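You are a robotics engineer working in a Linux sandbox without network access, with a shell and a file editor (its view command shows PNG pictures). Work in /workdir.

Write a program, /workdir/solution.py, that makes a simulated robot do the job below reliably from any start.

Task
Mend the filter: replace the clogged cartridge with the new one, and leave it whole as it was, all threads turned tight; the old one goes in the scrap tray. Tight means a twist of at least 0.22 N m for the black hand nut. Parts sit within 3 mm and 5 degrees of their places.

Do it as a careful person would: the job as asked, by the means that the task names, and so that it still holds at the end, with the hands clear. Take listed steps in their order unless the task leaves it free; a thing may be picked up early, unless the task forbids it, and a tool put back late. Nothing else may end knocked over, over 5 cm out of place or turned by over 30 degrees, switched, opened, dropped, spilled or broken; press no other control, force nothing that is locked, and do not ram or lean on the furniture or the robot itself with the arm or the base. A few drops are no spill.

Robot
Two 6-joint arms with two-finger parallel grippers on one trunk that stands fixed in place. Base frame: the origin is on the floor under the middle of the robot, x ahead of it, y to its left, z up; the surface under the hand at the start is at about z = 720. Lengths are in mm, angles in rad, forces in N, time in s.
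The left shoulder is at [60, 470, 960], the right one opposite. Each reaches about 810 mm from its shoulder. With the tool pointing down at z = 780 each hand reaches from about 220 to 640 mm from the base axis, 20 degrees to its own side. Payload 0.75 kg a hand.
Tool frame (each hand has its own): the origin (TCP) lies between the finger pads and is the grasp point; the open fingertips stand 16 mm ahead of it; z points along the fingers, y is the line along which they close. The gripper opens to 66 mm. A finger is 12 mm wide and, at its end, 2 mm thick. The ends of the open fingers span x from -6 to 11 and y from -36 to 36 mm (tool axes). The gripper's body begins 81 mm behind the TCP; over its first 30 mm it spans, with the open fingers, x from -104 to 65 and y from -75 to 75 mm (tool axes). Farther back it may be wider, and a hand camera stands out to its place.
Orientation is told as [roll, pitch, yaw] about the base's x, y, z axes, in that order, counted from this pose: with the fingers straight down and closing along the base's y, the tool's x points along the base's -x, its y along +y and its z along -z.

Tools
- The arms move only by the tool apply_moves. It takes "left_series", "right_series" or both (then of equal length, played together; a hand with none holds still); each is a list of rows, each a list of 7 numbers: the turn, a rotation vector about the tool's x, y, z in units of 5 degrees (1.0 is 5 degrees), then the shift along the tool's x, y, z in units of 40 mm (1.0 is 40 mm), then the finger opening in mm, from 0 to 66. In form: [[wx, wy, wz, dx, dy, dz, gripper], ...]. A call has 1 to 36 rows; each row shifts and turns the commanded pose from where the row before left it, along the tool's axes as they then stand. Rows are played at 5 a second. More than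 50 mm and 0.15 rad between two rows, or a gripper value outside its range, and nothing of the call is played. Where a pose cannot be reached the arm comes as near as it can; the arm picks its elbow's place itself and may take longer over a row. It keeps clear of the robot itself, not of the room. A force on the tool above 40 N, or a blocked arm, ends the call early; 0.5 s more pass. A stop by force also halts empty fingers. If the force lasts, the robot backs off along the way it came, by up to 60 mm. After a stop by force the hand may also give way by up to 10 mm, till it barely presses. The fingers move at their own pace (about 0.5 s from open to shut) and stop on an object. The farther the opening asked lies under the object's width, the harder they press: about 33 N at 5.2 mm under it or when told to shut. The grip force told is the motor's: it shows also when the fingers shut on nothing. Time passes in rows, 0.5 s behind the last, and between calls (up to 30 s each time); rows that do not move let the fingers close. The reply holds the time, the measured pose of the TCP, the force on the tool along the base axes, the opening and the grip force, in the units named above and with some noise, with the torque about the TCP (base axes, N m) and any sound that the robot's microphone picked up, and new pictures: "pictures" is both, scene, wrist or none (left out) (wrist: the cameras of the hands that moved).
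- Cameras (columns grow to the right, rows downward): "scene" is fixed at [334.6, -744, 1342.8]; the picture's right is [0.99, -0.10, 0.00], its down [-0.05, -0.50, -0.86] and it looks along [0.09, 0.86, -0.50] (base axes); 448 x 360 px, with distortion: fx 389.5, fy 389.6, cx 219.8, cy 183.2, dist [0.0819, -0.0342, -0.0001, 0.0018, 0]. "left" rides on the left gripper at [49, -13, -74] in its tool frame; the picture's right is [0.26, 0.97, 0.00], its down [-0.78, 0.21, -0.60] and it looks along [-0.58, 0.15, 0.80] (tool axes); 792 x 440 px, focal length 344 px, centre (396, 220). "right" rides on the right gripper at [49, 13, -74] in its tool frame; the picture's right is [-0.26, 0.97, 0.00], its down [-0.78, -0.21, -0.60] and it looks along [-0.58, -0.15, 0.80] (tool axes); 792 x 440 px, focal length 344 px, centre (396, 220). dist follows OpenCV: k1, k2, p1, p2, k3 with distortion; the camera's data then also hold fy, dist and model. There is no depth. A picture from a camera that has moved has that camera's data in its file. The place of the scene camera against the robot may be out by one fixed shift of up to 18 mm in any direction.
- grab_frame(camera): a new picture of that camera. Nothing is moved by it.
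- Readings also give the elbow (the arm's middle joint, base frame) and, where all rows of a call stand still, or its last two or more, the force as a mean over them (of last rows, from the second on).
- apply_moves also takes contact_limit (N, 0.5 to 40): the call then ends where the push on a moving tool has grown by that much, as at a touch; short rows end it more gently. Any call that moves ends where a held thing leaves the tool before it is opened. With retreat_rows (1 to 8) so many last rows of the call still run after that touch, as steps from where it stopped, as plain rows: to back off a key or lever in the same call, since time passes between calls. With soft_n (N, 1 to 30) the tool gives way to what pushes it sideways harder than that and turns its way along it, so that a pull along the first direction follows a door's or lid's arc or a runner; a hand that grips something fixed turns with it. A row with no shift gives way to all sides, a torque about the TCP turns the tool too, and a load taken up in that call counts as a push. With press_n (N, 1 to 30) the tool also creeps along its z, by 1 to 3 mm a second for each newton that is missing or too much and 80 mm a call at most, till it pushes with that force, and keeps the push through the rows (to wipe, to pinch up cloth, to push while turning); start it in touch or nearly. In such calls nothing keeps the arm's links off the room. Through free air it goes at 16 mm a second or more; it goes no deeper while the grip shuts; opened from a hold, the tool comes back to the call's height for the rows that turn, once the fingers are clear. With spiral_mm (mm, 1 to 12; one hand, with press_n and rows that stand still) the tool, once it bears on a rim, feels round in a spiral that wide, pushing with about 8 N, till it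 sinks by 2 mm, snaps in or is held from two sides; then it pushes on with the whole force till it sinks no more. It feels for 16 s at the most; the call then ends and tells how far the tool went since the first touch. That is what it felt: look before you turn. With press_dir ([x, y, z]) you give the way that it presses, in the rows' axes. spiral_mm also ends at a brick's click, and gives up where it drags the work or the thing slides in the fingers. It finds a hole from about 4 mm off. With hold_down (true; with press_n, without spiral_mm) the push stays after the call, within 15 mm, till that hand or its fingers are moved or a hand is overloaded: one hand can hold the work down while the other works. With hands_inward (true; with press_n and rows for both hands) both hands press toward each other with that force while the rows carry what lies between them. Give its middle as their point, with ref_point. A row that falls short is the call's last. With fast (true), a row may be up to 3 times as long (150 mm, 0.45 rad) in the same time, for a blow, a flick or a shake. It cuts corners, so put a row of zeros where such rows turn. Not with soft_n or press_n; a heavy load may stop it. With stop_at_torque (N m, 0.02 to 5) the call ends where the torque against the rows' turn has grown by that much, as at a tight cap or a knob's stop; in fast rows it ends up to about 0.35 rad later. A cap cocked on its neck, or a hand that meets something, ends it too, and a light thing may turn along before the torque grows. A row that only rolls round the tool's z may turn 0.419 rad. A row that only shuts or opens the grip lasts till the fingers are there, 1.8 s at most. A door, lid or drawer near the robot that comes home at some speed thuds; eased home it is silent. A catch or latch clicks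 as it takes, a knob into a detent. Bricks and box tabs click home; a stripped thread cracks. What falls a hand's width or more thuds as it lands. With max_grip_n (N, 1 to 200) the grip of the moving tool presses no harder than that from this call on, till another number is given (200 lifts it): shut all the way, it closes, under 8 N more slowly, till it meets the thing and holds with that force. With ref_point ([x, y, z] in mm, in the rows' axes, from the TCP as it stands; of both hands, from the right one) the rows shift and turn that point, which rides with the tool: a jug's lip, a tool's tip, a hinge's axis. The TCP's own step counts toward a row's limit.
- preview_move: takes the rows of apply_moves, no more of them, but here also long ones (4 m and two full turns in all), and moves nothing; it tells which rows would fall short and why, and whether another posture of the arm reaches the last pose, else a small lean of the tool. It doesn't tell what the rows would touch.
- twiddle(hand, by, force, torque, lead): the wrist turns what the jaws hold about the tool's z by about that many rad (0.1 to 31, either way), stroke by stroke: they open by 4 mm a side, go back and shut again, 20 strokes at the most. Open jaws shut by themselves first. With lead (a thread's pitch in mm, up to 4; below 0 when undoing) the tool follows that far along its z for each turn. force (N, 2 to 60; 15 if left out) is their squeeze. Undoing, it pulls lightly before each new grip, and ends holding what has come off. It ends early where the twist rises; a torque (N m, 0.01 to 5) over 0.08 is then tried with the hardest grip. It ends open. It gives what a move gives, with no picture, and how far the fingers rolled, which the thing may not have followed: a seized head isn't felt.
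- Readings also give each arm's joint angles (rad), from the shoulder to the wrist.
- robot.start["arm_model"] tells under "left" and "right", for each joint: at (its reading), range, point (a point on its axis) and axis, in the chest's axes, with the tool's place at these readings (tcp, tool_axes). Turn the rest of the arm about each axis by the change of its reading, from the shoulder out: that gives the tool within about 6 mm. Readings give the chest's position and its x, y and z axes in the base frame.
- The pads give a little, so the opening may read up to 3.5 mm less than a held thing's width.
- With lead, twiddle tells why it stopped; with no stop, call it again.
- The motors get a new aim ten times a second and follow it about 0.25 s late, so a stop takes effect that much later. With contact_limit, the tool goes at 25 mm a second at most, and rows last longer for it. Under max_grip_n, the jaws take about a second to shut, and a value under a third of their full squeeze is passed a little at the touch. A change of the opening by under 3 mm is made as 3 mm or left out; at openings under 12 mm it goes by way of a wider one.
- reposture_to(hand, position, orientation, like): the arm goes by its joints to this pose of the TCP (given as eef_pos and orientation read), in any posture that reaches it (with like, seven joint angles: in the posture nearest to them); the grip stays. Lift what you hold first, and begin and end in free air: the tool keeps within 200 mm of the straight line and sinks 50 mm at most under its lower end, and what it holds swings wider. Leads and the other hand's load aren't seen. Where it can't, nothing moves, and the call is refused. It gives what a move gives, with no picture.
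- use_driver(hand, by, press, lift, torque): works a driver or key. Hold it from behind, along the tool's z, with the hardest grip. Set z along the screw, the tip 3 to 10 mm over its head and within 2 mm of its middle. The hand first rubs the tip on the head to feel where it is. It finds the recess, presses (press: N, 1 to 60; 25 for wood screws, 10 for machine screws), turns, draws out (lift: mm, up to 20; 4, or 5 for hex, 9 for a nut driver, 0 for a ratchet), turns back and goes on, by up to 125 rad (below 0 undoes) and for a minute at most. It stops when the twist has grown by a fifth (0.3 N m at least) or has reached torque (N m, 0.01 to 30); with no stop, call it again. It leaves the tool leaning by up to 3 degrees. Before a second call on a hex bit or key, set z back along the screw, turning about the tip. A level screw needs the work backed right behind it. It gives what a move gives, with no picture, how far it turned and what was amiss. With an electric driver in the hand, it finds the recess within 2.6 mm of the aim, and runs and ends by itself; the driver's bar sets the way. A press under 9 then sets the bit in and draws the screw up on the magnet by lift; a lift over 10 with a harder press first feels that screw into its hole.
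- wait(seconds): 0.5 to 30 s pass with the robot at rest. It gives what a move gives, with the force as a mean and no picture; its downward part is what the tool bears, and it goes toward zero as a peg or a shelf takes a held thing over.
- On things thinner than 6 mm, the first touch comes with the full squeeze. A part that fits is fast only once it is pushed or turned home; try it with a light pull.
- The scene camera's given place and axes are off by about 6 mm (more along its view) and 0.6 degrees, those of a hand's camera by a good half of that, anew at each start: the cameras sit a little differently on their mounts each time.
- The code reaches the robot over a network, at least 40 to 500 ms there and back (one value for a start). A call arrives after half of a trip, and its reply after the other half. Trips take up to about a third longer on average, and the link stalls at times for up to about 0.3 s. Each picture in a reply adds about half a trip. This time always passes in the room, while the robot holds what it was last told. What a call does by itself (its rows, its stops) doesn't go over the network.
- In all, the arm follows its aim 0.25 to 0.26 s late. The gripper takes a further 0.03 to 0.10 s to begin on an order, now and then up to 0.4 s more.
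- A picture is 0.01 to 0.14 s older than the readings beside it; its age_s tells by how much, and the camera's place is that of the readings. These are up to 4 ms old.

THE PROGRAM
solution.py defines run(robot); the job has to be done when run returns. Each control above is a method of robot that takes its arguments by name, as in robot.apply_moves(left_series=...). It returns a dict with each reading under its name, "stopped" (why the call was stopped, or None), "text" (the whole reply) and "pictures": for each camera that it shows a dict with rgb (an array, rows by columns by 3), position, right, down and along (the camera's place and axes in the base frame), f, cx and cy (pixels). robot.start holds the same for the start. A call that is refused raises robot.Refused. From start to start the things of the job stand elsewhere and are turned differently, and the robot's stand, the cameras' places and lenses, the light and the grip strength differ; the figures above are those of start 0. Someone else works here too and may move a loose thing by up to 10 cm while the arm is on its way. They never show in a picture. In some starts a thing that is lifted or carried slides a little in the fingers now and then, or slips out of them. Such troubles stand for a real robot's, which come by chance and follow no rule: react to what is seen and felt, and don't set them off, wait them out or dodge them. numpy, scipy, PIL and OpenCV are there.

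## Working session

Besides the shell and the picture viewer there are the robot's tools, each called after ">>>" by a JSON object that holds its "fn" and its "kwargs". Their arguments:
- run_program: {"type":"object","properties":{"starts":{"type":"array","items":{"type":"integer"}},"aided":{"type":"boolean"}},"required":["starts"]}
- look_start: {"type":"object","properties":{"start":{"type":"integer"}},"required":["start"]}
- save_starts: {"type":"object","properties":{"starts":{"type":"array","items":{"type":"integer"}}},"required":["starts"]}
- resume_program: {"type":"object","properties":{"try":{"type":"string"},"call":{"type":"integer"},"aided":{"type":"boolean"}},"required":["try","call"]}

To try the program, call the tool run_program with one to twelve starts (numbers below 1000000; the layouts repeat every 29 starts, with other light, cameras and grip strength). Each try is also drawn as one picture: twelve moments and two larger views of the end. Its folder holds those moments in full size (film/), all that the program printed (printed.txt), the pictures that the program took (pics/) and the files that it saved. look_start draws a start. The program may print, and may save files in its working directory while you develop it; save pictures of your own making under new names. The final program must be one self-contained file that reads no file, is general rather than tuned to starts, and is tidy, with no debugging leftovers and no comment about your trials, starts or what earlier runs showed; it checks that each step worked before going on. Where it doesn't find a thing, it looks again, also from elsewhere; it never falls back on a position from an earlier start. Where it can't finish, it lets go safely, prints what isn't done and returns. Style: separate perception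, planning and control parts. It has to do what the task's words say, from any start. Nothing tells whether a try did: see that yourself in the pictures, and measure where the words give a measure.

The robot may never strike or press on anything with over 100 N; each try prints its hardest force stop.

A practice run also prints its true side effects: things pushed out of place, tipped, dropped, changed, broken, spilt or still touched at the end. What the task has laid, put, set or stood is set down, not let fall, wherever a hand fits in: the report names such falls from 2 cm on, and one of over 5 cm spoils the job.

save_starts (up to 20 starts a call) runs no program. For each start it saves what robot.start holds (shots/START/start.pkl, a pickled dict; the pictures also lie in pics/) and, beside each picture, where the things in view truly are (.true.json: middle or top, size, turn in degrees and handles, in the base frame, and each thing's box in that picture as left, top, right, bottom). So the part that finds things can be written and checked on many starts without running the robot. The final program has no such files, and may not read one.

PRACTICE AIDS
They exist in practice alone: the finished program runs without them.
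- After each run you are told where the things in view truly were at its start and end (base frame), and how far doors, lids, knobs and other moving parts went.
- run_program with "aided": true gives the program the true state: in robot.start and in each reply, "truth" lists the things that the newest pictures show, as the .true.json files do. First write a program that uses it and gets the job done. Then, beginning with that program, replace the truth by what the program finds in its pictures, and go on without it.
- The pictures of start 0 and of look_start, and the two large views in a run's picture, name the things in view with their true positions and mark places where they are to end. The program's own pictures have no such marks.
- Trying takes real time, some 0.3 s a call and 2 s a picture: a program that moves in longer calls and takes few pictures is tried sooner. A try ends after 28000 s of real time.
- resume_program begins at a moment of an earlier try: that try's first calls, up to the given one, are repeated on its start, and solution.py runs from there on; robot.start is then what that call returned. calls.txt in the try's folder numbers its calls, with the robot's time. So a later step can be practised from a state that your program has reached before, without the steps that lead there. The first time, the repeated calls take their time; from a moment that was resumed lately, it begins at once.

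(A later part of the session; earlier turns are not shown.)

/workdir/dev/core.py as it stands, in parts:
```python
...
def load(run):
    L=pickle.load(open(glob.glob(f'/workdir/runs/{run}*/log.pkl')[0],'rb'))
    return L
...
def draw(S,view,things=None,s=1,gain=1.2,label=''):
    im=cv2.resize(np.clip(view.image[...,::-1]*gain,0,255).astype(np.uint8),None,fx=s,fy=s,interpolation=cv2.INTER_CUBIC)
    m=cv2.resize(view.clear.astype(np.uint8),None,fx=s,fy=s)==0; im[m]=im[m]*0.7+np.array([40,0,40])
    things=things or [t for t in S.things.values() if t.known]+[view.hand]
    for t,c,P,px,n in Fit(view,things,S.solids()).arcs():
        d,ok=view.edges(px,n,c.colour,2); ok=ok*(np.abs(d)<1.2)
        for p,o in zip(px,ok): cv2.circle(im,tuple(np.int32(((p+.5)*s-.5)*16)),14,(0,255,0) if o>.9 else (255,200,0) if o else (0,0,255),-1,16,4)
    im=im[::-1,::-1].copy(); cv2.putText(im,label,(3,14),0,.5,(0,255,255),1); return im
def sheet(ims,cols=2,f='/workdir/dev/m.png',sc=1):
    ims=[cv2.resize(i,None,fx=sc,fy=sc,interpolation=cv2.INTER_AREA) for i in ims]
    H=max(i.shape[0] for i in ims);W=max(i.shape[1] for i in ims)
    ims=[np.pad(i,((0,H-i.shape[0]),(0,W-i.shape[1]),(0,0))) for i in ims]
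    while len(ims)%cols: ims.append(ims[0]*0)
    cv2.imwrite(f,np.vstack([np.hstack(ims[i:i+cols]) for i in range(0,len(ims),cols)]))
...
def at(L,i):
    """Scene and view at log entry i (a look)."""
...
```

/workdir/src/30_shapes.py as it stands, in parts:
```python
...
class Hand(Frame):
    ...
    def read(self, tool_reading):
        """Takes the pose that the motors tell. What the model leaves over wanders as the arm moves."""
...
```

>>> {"fn": "run_program", "kwargs": {"starts": [3011,3012,3013,3014,3015,3016,3017,3018], "aided": true}}

```text
start 3011: the program ran to its end; ended at 549 s after 278 calls; force stops 0; side effects: none; picture: runs/044_start3011/film.png
truly, at the start (base frame, mm): water filter base middle [390.0, 3.0, 797.0], turned -67.0 degrees; new cartridge middle [609.0, -183.0, 770.0], turned -111.0 degrees; clear filter housing middle [365.0, 39.0, 805.0], turned -67.0 degrees; black hand nut middle [365.0, 39.0, 877.0], turned -67.0 degrees; clogged cartridge middle [365.0, 39.0, 804.0], turned -67.0 degrees; filter scrap top [510.0, 240.0, 724.0], turned -87.0 degrees; scrap tray middle [510.0, 240.0, 737.0], turned -87.0 degrees
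truly, at the end (base frame, mm): water filter base middle [388.0, 0.0, 797.0], turned -62.0 degrees; new cartridge middle [609.0, -183.0, 770.0], turned -111.0 degrees; clear filter housing middle [283.0, 157.0, 750.0], turned -41.0 degrees; clogged cartridge middle [360.0, 33.0, 804.0], turned -62.0 degrees; filter scrap top [510.0, 240.0, 724.0], turned -87.0 degrees; scrap tray middle [510.0, 240.0, 737.0], turned -87.0 degrees
settles [11  2  1  1] calls 279 t 548.9
The DROP [287, 205, 915] #164 | The found [276, 157, 745] t91 true [283, 157, 750] t90 | Trouble: the housing is not seen | The found [277, 157, 745] t91 true [283, 157, 750] t90 | Trouble: the housing is not seen | The found [277, 158, 745] t91 true [283, 157, 750] t90 | Trouble: the housing is not seen | The found [277, 158, 745] t91 true [283, 157, 750] t90 | Trouble: the housing is not seen | The found [278, 158, 745] t91 true [283, 157, 750] t90 | Trouble: the housing is not seen | The found [278, 159, 745] t91 true [283, 157, 750] t90 | Trouble: the housing is not seen | The found [278, 159, 745] t91 true [283, 157, 750] t90 | Trouble: the housing is not seen | The found [279, 159, 745] t91 true [283, 157, 750] t90 | Trouble: the housing is not seen | Not the housing is not seen
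AT ['#165', '#178', '#192', '#207', '#221', '#235', '#249', '#264']

start 3012: the program ran to its end; ended at 635 s after 300 calls; force stops 0; side effects: none; picture: runs/044_start3012/film.png
truly, at the start (base frame, mm): water filter base middle [388.0, -113.0, 797.0], turned -107.0 degrees; new cartridge middle [519.0, -47.0, 770.0], turned -173.0 degrees; clear filter housing middle [392.0, -69.0, 805.0], turned -107.0 degrees; black hand nut middle [392.0, -69.0, 877.0], turned -107.0 degrees; clogged cartridge middle [392.0, -69.0, 804.0], turned -107.0 degrees; filter scrap top [560.0, 140.0, 724.0], turned -87.0 degrees; scrap tray middle [560.0, 140.0, 737.0], turned -87.0 degrees
truly, at the end (base frame, mm): water filter base middle [388.0, -112.0, 797.0], turned -106.0 degrees; new cartridge middle [519.0, -47.0, 770.0], turned -173.0 degrees; clear filter housing middle [414.0, -509.0, 779.0], turned -175.0 degrees; black hand nut middle [427.0, -357.0, 736.0], turned -174.0 degrees; clogged cartridge middle [391.0, -68.0, 804.0], turned -107.0 degrees; filter scrap top [560.0, 140.0, 724.0], turned -87.0 degrees
settles [24  3  2  0  0  1] calls 301 t 634.8
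The DROP [398, -94, 910] #165 | The found [639, -221, 747] t89 true [635, -223, 750] t90 | The DROP [668, -272, 849] #192 | The found [643, -238, 748] t88 true [639, -240, 750] t90 | The ok | The DROP [530, -497, 843] #242 | The found [641, -526, 747] t92 true [634, -526, 750] t90 | The ok
AT ['#166', '#193', '#243']

start 3013: the program ran to its end; ended at 1673 s after 627 calls; force stops 0; side effects: filter housing on the floor; picture: runs/044_start3013/film.png
truly, at the start (base frame, mm): water filter base middle [541.0, -270.0, 797.0], turned -70.0 degrees; new cartridge middle [461.0, -4.0, 770.0], turned 34.0 degrees; clear filter housing middle [518.0, -232.0, 805.0], turned -70.0 degrees; black hand nut middle [518.0, -232.0, 877.0], turned -70.0 degrees; clogged cartridge middle [518.0, -232.0, 804.0], turned -70.0 degrees; filter scrap top [610.0, 90.0, 724.0], turned -87.0 degrees; scrap tray middle [610.0, 90.0, 737.0], turned -87.0 degrees
truly, at the end (base frame, mm): water filter base middle [540.0, -269.0, 797.0], turned -70.0 degrees; new cartridge middle [461.0, -4.0, 770.0], turned 34.0 degrees; black hand nut middle [492.0, -715.0, 737.0], turned -87.0 degrees; clogged cartridge middle [517.0, -232.0, 804.0], turned -70.0 degrees; filter scrap top [610.0, 90.0, 724.0], turned -87.0 degrees; scrap tray middle [610.0, 90.0, 737.0], turned -87.0 degrees
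settles [10  4  0  0  0  1] calls 628 t 1672.9
The DROP [500, -285, 910] #169 | Trouble: the housing cannot be found | Trouble: the housing cannot be found | Trouble: the housing cannot be found | Trouble: the housing cannot be found | Trouble: the housing cannot be found | Trouble: the housing cannot be found | Trouble: the housing cannot be found | Not the housing cannot be found
AT ['#170', '#233', '#299', '#365', '#431', '#498', '#562']

start 3014: the program ran to its end; ended at 2385 s after 801 calls; force stops 0; side effects: filter housing on the floor; filter housing was dropped, not set down; picture: runs/044_start3014/film.png
truly, at the start (base frame, mm): water filter base middle [456.0, -157.0, 797.0], turned -98.0 degrees; new cartridge middle [687.0, -171.0, 770.0], turned 7.0 degrees; clear filter housing middle [454.0, -113.0, 805.0], turned -98.0 degrees; black hand nut middle [454.0, -113.0, 877.0], turned -98.0 degrees; clogged cartridge middle [454.0, -113.0, 804.0], turned -98.0 degrees; filter scrap top [610.0, 140.0, 724.0], turned -87.0 degrees; scrap tray middle [610.0, 140.0, 737.0], turned -87.0 degrees
truly, at the end (base frame, mm): water filter base middle [458.0, -158.0, 797.0], turned -98.0 degrees; new cartridge middle [687.0, -171.0, 770.0], turned 7.0 degrees; clear filter housing middle [298.0, -685.0, 30.0], turned -107.0 degrees; black hand nut middle [532.0, -358.0, 733.0], turned -94.0 degrees; clogged cartridge middle [454.0, -115.0, 804.0], turned -98.0 degrees; filter scrap top [610.0, 140.0, 724.0], turned -87.0 degrees; scrap tray middle [610.0, 140.0, 737.0], turned -87.0 degrees
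settles [17  4  2  1] calls 802 t 2384.4
The DROP [454, -295, 914] #161 | The found [438, -410, 748] t92 true [436, -405, 750] t90 | The DROP [436, -353, 931] #188 | The found [439, -277, 747] t92 true [437, -273, 750] t90 | Trouble: the housing does not come to stand | Trouble: the housing does not come to stand | Trouble: the housing does not come to stand | Trouble: the housing does not come to stand | Trouble: the housing does not come to stand | Trouble: the housing does not come to stand | The ok | The DROP [356, -492, 877] #341 | Trouble: the housing cannot be found | Trouble: the housing cannot be found | Trouble: the housing cannot be found | Trouble: the housing cannot be found | Trouble: the housing cannot be found | Trouble: the housing cannot be found | Trouble: the housing cannot be found | Not the housing cannot be found
AT ['#162', '#189', '#229', '#245', '#262', '#279', '#296', '#311', '#342', '#408', '#471', '#538', '#602', '#666', '#733']

start 3015: the program ran to its end; ended at 1842 s after 768 calls; force stops 0; side effects: filter housing on the floor; picture: runs/044_start3015/film.png
truly, at the start (base frame, mm): water filter base middle [367.0, -34.0, 797.0], turned -77.0 degrees; new cartridge middle [504.0, -272.0, 770.0], turned -164.0 degrees; clear filter housing middle [349.0, 6.0, 805.0], turned -77.0 degrees; black hand nut middle [349.0, 6.0, 877.0], turned -77.0 degrees; clogged cartridge middle [349.0, 5.0, 804.0], turned -77.0 degrees; filter scrap top [560.0, 190.0, 724.0], turned -87.0 degrees; scrap tray middle [560.0, 190.0, 737.0], turned -87.0 degrees
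truly, at the end (base frame, mm): water filter base middle [367.0, -32.0, 797.0], turned -77.0 degrees; new cartridge middle [504.0, -272.0, 770.0], turned -164.0 degrees; black hand nut middle [423.0, 387.0, 733.0], turned -12.0 degrees; clogged cartridge middle [348.0, 7.0, 804.0], turned -77.0 degrees; filter scrap top [560.0, 195.0, 724.0], turned -87.0 degrees; scrap tray middle [560.0, 195.0, 737.0], turned -87.0 degrees
settles [12  6  6  0  1  2] calls 769 t 1841.5
The DROP [377, -32, 906] #189 | The found [578, 42, 752] t92 true [585, 50, 750] t90 | The DROP [514, 128, 912] #216 | The found [573, -109, 747] t92 true [580, -102, 750] t90 | The ok | The DROP [329, -271, 890] #289 | Trouble: the housing cannot be found | Trouble: the housing cannot be found | Trouble: the housing cannot be found | Trouble: the housing cannot be found | Trouble: the housing cannot be found | Trouble: the housing cannot be found | Trouble: the housing cannot be found | Not the housing cannot be found
AT ['#190', '#217', '#290', '#358', '#424', '#493', '#563', '#629', '#695']

start 3016: the program ran to its end; ended at 719 s after 362 calls; force stops 0; side effects: filter housing was dropped, not set down; picture: runs/044_start3016/film.png
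truly, at the start (base frame, mm): water filter base middle [504.0, -175.0, 797.0], turned -76.0 degrees; new cartridge middle [315.0, -67.0, 770.0], turned 46.0 degrees; clear filter housing middle [485.0, -136.0, 805.0], turned -76.0 degrees; black hand nut middle [485.0, -136.0, 877.0], turned -76.0 degrees; clogged cartridge middle [485.0, -136.0, 804.0], turned -76.0 degrees; filter scrap top [560.0, 190.0, 724.0], turned -87.0 degrees
truly, at the end (base frame, mm): water filter base middle [507.0, -175.0, 797.0], turned -75.0 degrees; new cartridge middle [315.0, -67.0, 770.0], turned 46.0 degrees; clear filter housing middle [349.0, -245.0, 779.0], turned -28.0 degrees; black hand nut middle [429.0, -382.0, 733.0], turned -77.0 degrees; clogged cartridge middle [487.0, -136.0, 804.0], turned -75.0 degrees; filter scrap top [560.0, 190.0, 724.0], turned -87.0 degrees
settles [17  9  1  1  1  1] calls 363 t 719.0
The DROP [364, -219, 889] #185 | The found [407, -185, 760] t84 true [403, -186, 764] t75 | The DROP [340, -213, 920] #257 | The found [297, -224, 747] t92 true [295, -228, 749] t90 | The ok | The DROP [410, -212, 915] #328 | The found [395, -195, 779] t0 true [395, -199, 779] t0 | The ok
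AT ['#186', '#258', '#329']

start 3017: the program ran to its end; ended at 1666 s after 679 calls; force stops 0; side effects: filter housing on the floor; picture: runs/044_start3017/film.png
truly, at the start (base frame, mm): water filter base middle [436.0, -91.0, 797.0], turned -118.0 degrees; new cartridge middle [578.0, -118.0, 770.0], turned 101.0 degrees; clear filter housing middle [448.0, -49.0, 805.0], turned -118.0 degrees; black hand nut middle [448.0, -49.0, 877.0], turned -118.0 degrees; clogged cartridge middle [448.0, -49.0, 804.0], turned -118.0 degrees; filter scrap top [610.0, 140.0, 724.0], turned -87.0 degrees
truly, at the end (base frame, mm): water filter base middle [424.0, -107.0, 797.0], turned -118.0 degrees; new cartridge middle [578.0, -118.0, 770.0], turned 101.0 degrees; black hand nut middle [474.0, -301.0, 733.0], turned -96.0 degrees; clogged cartridge middle [436.0, -64.0, 804.0], turned -118.0 degrees; filter scrap top [610.0, 140.0, 724.0], turned -87.0 degrees; scrap tray middle [610.0, 140.0, 737.0], turned -87.0 degrees
settles [7 6 1 1 1 2] calls 680 t 1665.3
The DROP [429, -215, 913] #198 | Trouble: the housing cannot be found | Trouble: the housing cannot be found | Trouble: the housing cannot be found | Trouble: the housing cannot be found | Trouble: the housing cannot be found | Trouble: the housing cannot be found | Trouble: the housing cannot be found | Not the housing cannot be found
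AT ['#199', '#265', '#336', '#406', '#472', '#541', '#610']

start 3018: the program ran to its end; ended at 643 s after 270 calls; force stops 0; side effects: none; picture: runs/044_start3018/film.png
truly, at the start (base frame, mm): water filter base middle [434.0, 51.0, 797.0], turned -76.0 degrees; new cartridge middle [611.0, -107.0, 770.0], turned -146.0 degrees; clear filter housing middle [415.0, 91.0, 805.0], turned -76.0 degrees; black hand nut middle [415.0, 91.0, 877.0], turned -76.0 degrees; clogged cartridge middle [415.0, 91.0, 804.0], turned -76.0 degrees; filter scrap top [610.0, 240.0, 724.0], turned -87.0 degrees; scrap tray middle [610.0, 240.0, 737.0], turned -87.0 degrees
truly, at the end (base frame, mm): water filter base middle [433.0, 52.0, 797.0], turned -77.0 degrees; new cartridge middle [611.0, -107.0, 770.0], turned -146.0 degrees; clear filter housing middle [391.0, 248.0, 750.0], turned 13.0 degrees; black hand nut middle [469.0, 430.0, 733.0], turned -4.0 degrees; clogged cartridge middle [415.0, 91.0, 804.0], turned -77.0 degrees; filter scrap top [610.0, 240.0, 724.0], turned -87.0 degrees; scrap tray middle [610.0, 240.0, 737.0], turned -87.0 degrees
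settles [9 5 0 0 1] calls 271 t 642.4
The DROP [410, 157, 914] #165 | The found [363, 353, 749] t90 true [391, 248, 750] t90 | Trouble: the housing is not seen | The found [387, 247, 749] t89 true [391, 248, 750] t90 | Trouble: the housing is not seen | The found [387, 247, 749] t89 true [391, 248, 750] t90 | Trouble: the housing is not seen | The found [387, 247, 750] t89 true [391, 248, 750] t90 | Trouble: the housing is not seen | The found [386, 247, 749] t89 true [391, 248, 750] t90 | Trouble: the housing is not seen | The found [386, 247, 749] t89 true [391, 248, 750] t90 | Trouble: the housing is not seen | Trouble: the left hand has no free way | Trouble: the left hand has no free way | Not the left hand has no free way
AT ['#166', '#185', '#199', '#213', '#227', '#241', '#260', '#265']
```

```bash
cd /workdir; export OMP_NUM_THREADS=1; grep -B3 "not seen" runs/044_start3011/trace.txt | head -9 | cut -c1-200; grep -B3 "not seen\|free way" runs/044_start3018/trace.txt | cut -c1-200 | sed -n '1,9p;25,44p'; grep -B9 "to stand" runs/044_start3014/trace.txt | head -24 | cut -c1-200
```

```text
#175 t324 > take housing 
#175 t324 > approach left housing  66.00
#178 l base 310 0.86 1.5 | hous NO 80 0.18 1.1 | hous NO 99 0.30 2.0 | hous 117 0.61 0.5 | hous 116 0.61 1.6 | hous 111 0.60 0.8 | hous 102 0.30 1.1 | hous NO 64 0.03 0.0 | hous NO 198 0.29 0.7
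Trouble: the housing is not seen
--
#189 t355 > take housing 
#189 t355 > approach left housing  66.00
#192 l base 313 0.84 1.0 | hous NO 79 0.14 1.5 | hous NO 98 0.30 1.5 | hous 117 0.62 0.5 | hous 124 0.54 1.8 | hous 113 0.60 0.9 | hous NO 104 0.28 1.0 | hous NO 56 0.04 0.1 | hous NO 53 0.03 0.0
Trouble: the housing is not seen
    < approach False
#182 t376 > approach left housing  66.00
#185 l hous NO 118 0.39 2.6 | hous NO 112 0.37 1.2 | hous 84 0.67 0.9 | hous 84 0.66 0.6 | hous NO 82 0.26 1.5 | hous NO 86 0.12 0.7 | hous NO 78 0.11 0.3 | hous NO 78 0.08 0.3 | hous NO 72 0.09 0.2
Trouble: the housing is not seen
--
#196 t419 > take housing 
#196 t419 > approach left housing  66.00
#199 l hous NO 121 0.40 1.8 | hous NO 114 0.37 1.2 | hous 83 0.68 0.6 | hous 83 0.68 1.1 | hous NO 81 0.24 1.3 | hous NO 81 0.25 1.7 | hous NO 77 0.15 0.8 | hous NO 76 0.09 0.7 | hous NO 74 0.08 0.4
Trouble: the housing is not seen
--
    < approach False
#257 t612 > approach left housing  66.00
#260 l hous NO 105 0.00 0.0 | hous NO 106 0.00 0.0 | hous NO 50 0.04 0.3 | hous NO 40 0.00 0.0 | hous NO 85 0.03 0.1 | hous NO 55 0.07 0.1 | hous NO 90 0.01 0.1 | hous NO 109 0.01 0.0 | hous NO 92 0.0
Trouble: the housing is not seen
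#260 t624 > recover 
Trouble: the left hand has no free way
#265 t636 > recover 
Trouble: the left hand has no free way
Not the left hand has no free way
#212 t493 > lift right housing
#214 r hous NO 163 0.72 6.2 | hous NO 94 0.39 1.9 | hous NO 175 0.51 2.4 | hous NO 149 0.30 2.5 | hous NO 145 0.26 3.8 | hous NO 134 0.07 0.2   [hous [ -18.  -104.2   69.9] lean 90.1]
    < lift True
#214 t496 > park right housing 
#214 t496 > carry right housing 
#218 r base 34 0.85 2.1 | hous NO 138 0.15 0.6 | hous NO 84 0.58 5.3 | hous NO 87 0.37 3.3 | hous NO 125 0.19 2.2 | hous NO 142 0.05 1.1 | hous NO 150 0.13 3.9   [hous [ -63.6 -406.4  166.6] lean 0.2]
#218 t509 > set_down right housing 
#220 r base 89 0.94 1.1 | hous NO 135 0.08 2.1 | hous NO 103 0.40 3.5 | hous NO 104 0.34 2.8 | hous NO 127 0.18 2.4 | hous NO 139 0.05 1.1 | hous NO 146 0.15 4.0   [hous [ -16.3 -415.3   44.7] lean 0.
#229 lower  20.00 -> False [ 440.1 -530.2  792.5] Fz -0.8 Tz 0.01 gap 57.7 q5 -2.891 
Trouble: the housing does not come to stand
#229 t532 > recover 
#233 t539 > park right housing 
#233 t539 > carry right housing 
#235 r base 34 0.97 1.4 | hous NO 138 0.14 7.0 | hous NO 87 0.52 4.8 | hous NO 95 0.42 3.2 | hous NO 126 0.20 2.2 | hous NO 144 0.04 1.1 | hous NO 150 0.12 3.9   [hous [ -63.3 -406.8  169.4] lean 0.1]
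#235 t542 > set_down right housing 
#237 r base 89 0.92 1.1 | hous NO 138 0.10 2.0 | hous NO 117 0.26 2.5 | hous NO 109 0.32 2.9 | hous NO 124 0.17 2.5 | hous NO 143 0.05 1.1 | hous NO 146 0.12 4.0   [hous [ -16.5 -415.8   44.3] lean 0.
#245 lower  20.00 -> False [ 440.3 -530.8  794.9] Fz -1.9 Tz 0.08 gap 57.7 q5 -2.894 
Trouble: the housing does not come to stand
#245 t562 > recover 
#249 t570 > park right housing 
#249 t570 > carry right housing 
#251 r base 37 0.96 1.3 | hous NO 137 0.21 7.0 | hous NO 109 0.34 3.3 | hous NO 88 0.39 3.5 | hous NO 130 0.22 2.2 | hous NO 143 0.05 1.2 | hous NO 147 0.10 3.9   [hous [ -65.  -408.1  169.3] lean 0.3
#251 t572 > set_down right housing 
#253 r base 85 0.95 0.9 | hous NO 135 0.07 2.1 | hous NO 104 0.38 3.4 | hous NO 80 0.57 4.8 | hous NO 131 0.21 2.5 | hous NO 137 0.04 0.9 | hous NO 145 0.14 4.0   [hous [ -18.  -415.8   44.9] lean 0.3
```

```bash
cd /workdir; export OMP_NUM_THREADS=1; cat > dev/y10.py <<'EOF'
# overlays of logged states: y10.py RUN:look ...
exec(open('/workdir/dev/core.py').read())
ims=[];LL={}
for a in sys.argv[1:]:
    r,i=a.split(':'); L=LL.setdefault(r,None) or load(r); LL[r]=L; S,v=at(L,int(i)); ims.append(draw(S,v,label=a[-9:]))
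sheet(ims,sc=.7)
EOF
python3 dev/y10.py 044_start3011:175 044_start3011:178 044_start3018:182 044_start3018:185 044_start3014:214 044_start3014:218; python3 dev/tr2.py 044_start3014 196 222 housing | grep look | cut -c1-150
```

```text
196 look r T [437 -273 750.] y178 t90 est [433.3 -410.9 779 ] l0 h-99
198 look r T [437 -273 750.] y178 t90 est [440 -276.8 746.1] l93 h-90
200 look r T [437 -273 750.] y178 t90 est [438.1 -274.6 749.6] l90 h-92
203 look r T [437 -273 750.] y178 t90 est [439.4 -277.1 746.9] l92 h-90
206 look r T [437 -273 750.] y178 t90 est [437.9 -276.5 748.6] l91 h-91
208 look r T [437 -273 750.] y178 t90 est [438.1 -276.6 748.7] l90 h-91
214 look r T [435 -275 788.] y-164 t81 est [437.4 -278.6 789.8] l90 h-91 grasp [-0 -0 92.] z [7 0 -7.]
218 look r T [371 -506 956.] y80 t78 est [393.2 -522 945.6] l0 h-41 grasp [-0 -0 92.] z [7 0 -7.]
220 look r T [418 -515 835.] y81 t78 est [440.3 -530.9 823.7] l0 h-119 grasp [-0 -0 92.] z [7 0 -7.]
```

View /workdir/dev/m.png

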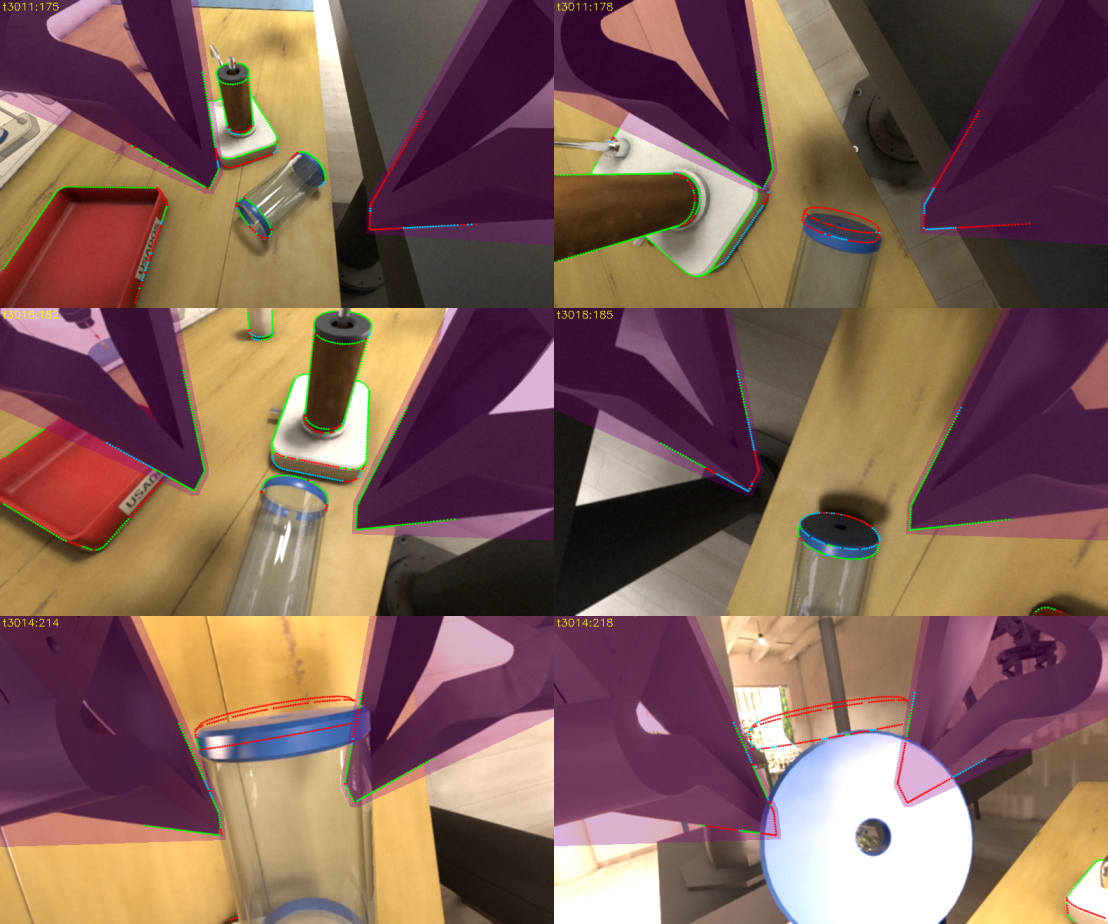

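```bash
cd /workdir; wc -l src/*.py; cat src/10_geometry.py src/20_estimation.py
```

```text
   130 src/10_geometry.py
   106 src/20_estimation.py
   193 src/30_shapes.py
   485 src/40_perception.py
   211 src/50_control.py
   407 src/60_planning.py
   114 src/70_job.py
   238 src/72_handling.py
   171 src/74_threading.py
   121 src/80_main.py
  2176 total
"""Mend the water filter: nut off, housing off, swap the cartridge, housing on, nut tight.

Parts of this file: geometry, estimation, perception, control, planning, the job.
Lengths are in mm and angles in rad; a pose is a 4 x 4 matrix in the robot's base frame.
"""
from itertools import islice, product

import cv2
import numpy as np
from scipy.linalg import block_diag
from scipy.ndimage import minimum_filter1d
from scipy.spatial.transform import Rotation


class Trouble(Exception):
    """A step cannot be finished."""


class Lost(Trouble):
    """A thing is not, or no longer, where it was believed to be."""

    def __init__(self, thing, how):
        super().__init__(f"the {thing.name} {how}")
        self.thing = thing


# ======================================================================================
# Geometry
# ======================================================================================

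TABLE = 720.0
UP = np.array([0.0, 0.0, 1.0])
FINGERS_DOWN = np.diag([-1.0, 1.0, -1.0])
HANDS = ("left", "right")

SHOULDER = {"left": np.array([60.0, 470.0, 960.0]), "right": np.array([60.0, -470.0, 960.0])}
LINKS = np.array([[0, 0, 0], [0, 0, 0], [59.55, 0, 300], [0, 0, 300], [0, 0, 0], [0, 0, 0]])
JOINT_AXES = np.eye(3)[[2, 1, 1, 2, 1, 2]]
HAND_LENGTH = 199.7
UPPER_ARM, FOREARM = np.linalg.norm(LINKS[2:4], axis=1)
ELBOW_STRAIGHT = np.arctan2(LINKS[2, 0], LINKS[2, 2])


def rot(vector):
    return cv2.Rodrigues(np.asarray(vector, float))[0]


def rotvec(matrix):
    return Rotation.from_matrix(matrix).as_rotvec()


def pose(position=(0, 0, 0), turn=(0, 0, 0)):
    """A pose from a position and a rotation vector or matrix."""
    result = np.eye(4)
    result[:3, :3] = turn if np.ndim(turn) == 2 else rot(turn)
    result[:3, 3] = position
    return result


def inverse(frame):
    return pose(-frame[:3, :3].T @ frame[:3, 3], frame[:3, :3].T)


def apply(frame, points):
    return np.asarray(points, float) @ frame[:3, :3].T + frame[:3, 3]


def difference(start, end):
    """Shift and turn from one pose to another, in the axes of the first."""
    step = inverse(start) @ end
    return np.r_[step[:3, 3], rotvec(step[:3, :3])]


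def adjoint(frame):
    """Turns a small motion in the frame's own axes into one in the base frame."""
    turn, result = frame[:3, :3], np.zeros((6, 6))
    result[:3, :3] = result[3:, 3:] = turn
    result[:3, 3:] = np.cross(frame[:3, 3], turn.T).T
    return result


def raised(frame, height):
    return pose(UP * height) @ frame


def lean(frame):
    """The angle between the frame's z axis and the upright line."""
    return np.arccos(np.clip(frame[2, 2], -1, 1))


def righted(frame):
    """The nearest turn whose z axis points up."""
    axis = np.cross(frame[:3, 2], UP)
    size = np.linalg.norm(axis)
    return rot(axis / max(size, 1e-9) * np.arctan2(size, frame[2, 2])) @ frame[:3, :3]


def blend(start, end, share):
    step = difference(start, end) * share
    return start @ pose(step[:3], step[3:])


def forward(joints):
    """The tool's pose from the shoulder, and the small motion that each joint gives."""
    frame, screws = np.eye(4), []
    for link, axis, angle in zip(LINKS, JOINT_AXES, joints):
        frame = frame @ pose(link, axis * angle)
        direction = frame[:3, :3] @ axis
        screws.append(np.r_[np.cross(frame[:3, 3], direction), direction])
    return frame @ pose(UP * HAND_LENGTH), np.array(screws).T


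def backward(tool):
    """Joint angles, elbow up, for a tool pose from the shoulder; stretched out if too far."""
    x, y, z = tool[:3, 3] - HAND_LENGTH * tool[:3, 2]
    cosine = (x * x + y * y + z * z - UPPER_ARM ** 2 - FOREARM ** 2) / (2 * UPPER_ARM * FOREARM)
    bend, waist = np.arccos(np.clip(cosine, -1, 1)), np.arctan2(y, x)
    upper = np.arctan2(np.hypot(x, y), z) - np.arctan2(FOREARM * np.sin(bend), UPPER_ARM + FOREARM * np.cos(bend))
    wrist = (rot(UP * waist) @ rot([0, upper + bend, 0])).T @ tool[:3, :3]
    return np.array([waist, upper - ELBOW_STRAIGHT, bend + ELBOW_STRAIGHT, np.arctan2(wrist[1, 2], wrist[0, 2]),
                     np.arccos(np.clip(wrist[2, 2], -1, 1)), np.arctan2(wrist[2, 1], -wrist[2, 0])])


def bearing(origin, point):
    return np.arctan2(point[1] - origin[1], point[0] - origin[0])


def tool_pose(position, heading, tilt=0.0, roll=0.0):
    """Fingers down, then tilted towards the heading and rolled about themselves."""
    return pose(position, rot(UP * heading) @ rot([0, -tilt, 0]) @ FINGERS_DOWN @ rot(UP * roll))


# ======================================================================================
# Estimation: one Kalman filter over the arms' errors and the things' poses
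# ======================================================================================

def spread(shift, turn):
    """Six standard deviations; either half may be given as one number or as three."""
    return np.r_[np.broadcast_to(shift, 3), np.broadcast_to(turn, 3)].astype(float)


class Belief:
    """The covariance of the errors of all frames, six numbers for each."""

    def __init__(self):
        self.frames = []
        self.covariance = np.zeros((0, 0))

    def add(self, frame, sigma):
        self.frames.append(frame)
        self.covariance = block_diag(self.covariance, np.diag(sigma ** 2))
        return slice(len(self.covariance) - 6, len(self.covariance))

    def save(self):
        return self.covariance.copy(), [(frame.parent, frame.local) for frame in self.frames]

    def restore(self, saved):
        self.covariance = saved[0].copy()
        for frame, (parent, local) in zip(self.frames, saved[1]):
            frame.parent, frame.local = parent, local

    def update(self, measure, stages):
        """Iterated update; returns by how many standard deviations the frames had to move.

        measure(stage) gives the Jacobian of what was measured, its information matrix and its pull.
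        """
        total = np.zeros(len(self.covariance))
        for stage in stages:
            jacobian, information, pull = measure(stage)
            cross = self.covariance @ jacobian.T
            weight = np.linalg.inv(np.eye(len(pull)) + information @ jacobian @ cross)
            force = weight @ (pull + information @ jacobian @ total)
            step, total = cross @ force - total, cross @ force
            for frame in self.frames:
                frame.correct(step[frame.index])
        self.covariance -= cross @ weight @ information @ cross.T
        self.covariance = (self.covariance + self.covariance.T) / 2
        return np.sqrt(max(force @ jacobian @ total, 0.0))


class Frame:
    """A pose against a parent frame (None: the room), known up to a small motion in its own axes."""

    def __init__(self, belief, parent, local, sigma=np.zeros(6)):
        self.belief, self.parent, self.local = belief, parent, local
        self.index = belief.add(self, sigma)

    def pose(self):
        return self.parent.pose() @ self.local if self.parent else self.local

    def position(self):
        return self.pose()[:3, 3]

    def motions(self):
        return adjoint(self.pose())

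    def jacobian(self):
        result = self.parent.jacobian() if self.parent else np.zeros((6, len(self.belief.covariance)))
        result[:, self.index] += self.motions()
        return result

    def correct(self, step):
        self.local = self.local @ pose(step[:3], step[3:])

    def loosen(self, sigma, axes=np.eye(3)):
        """Adds uncertainty, along the frame's own axes or along others that are given in them."""
        both = block_diag(axes, axes)
        self.belief.covariance[self.index, self.index] += both @ np.diag(sigma ** 2) @ both.T

    def reset(self, parent, local, sigma=np.zeros(6)):
        self.parent, self.local = parent, local
        self.belief.covariance[self.index] = self.belief.covariance[:, self.index] = 0
        self.loosen(sigma)


class Linkage(Frame):
    """The end of an arm: its joints are read with fixed offsets, which are what is estimated."""

    def __init__(self, belief, shoulder, sigma):
        super().__init__(belief, shoulder, np.zeros(6), sigma)
        self.reading = np.zeros(6)

    def pose(self):
        return self.pose_at(self.reading)

    def motions(self):
        return adjoint(self.parent.pose()) @ forward(self.reading + self.local)[1]

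    def correct(self, step):
        self.local = self.local + step

    def pose_at(self, reading):
        return self.parent.pose() @ forward(reading + self.local)[0]

    def reading_for(self, tool):
        return backward(inverse(self.parent.pose()) @ tool) - self.local
```

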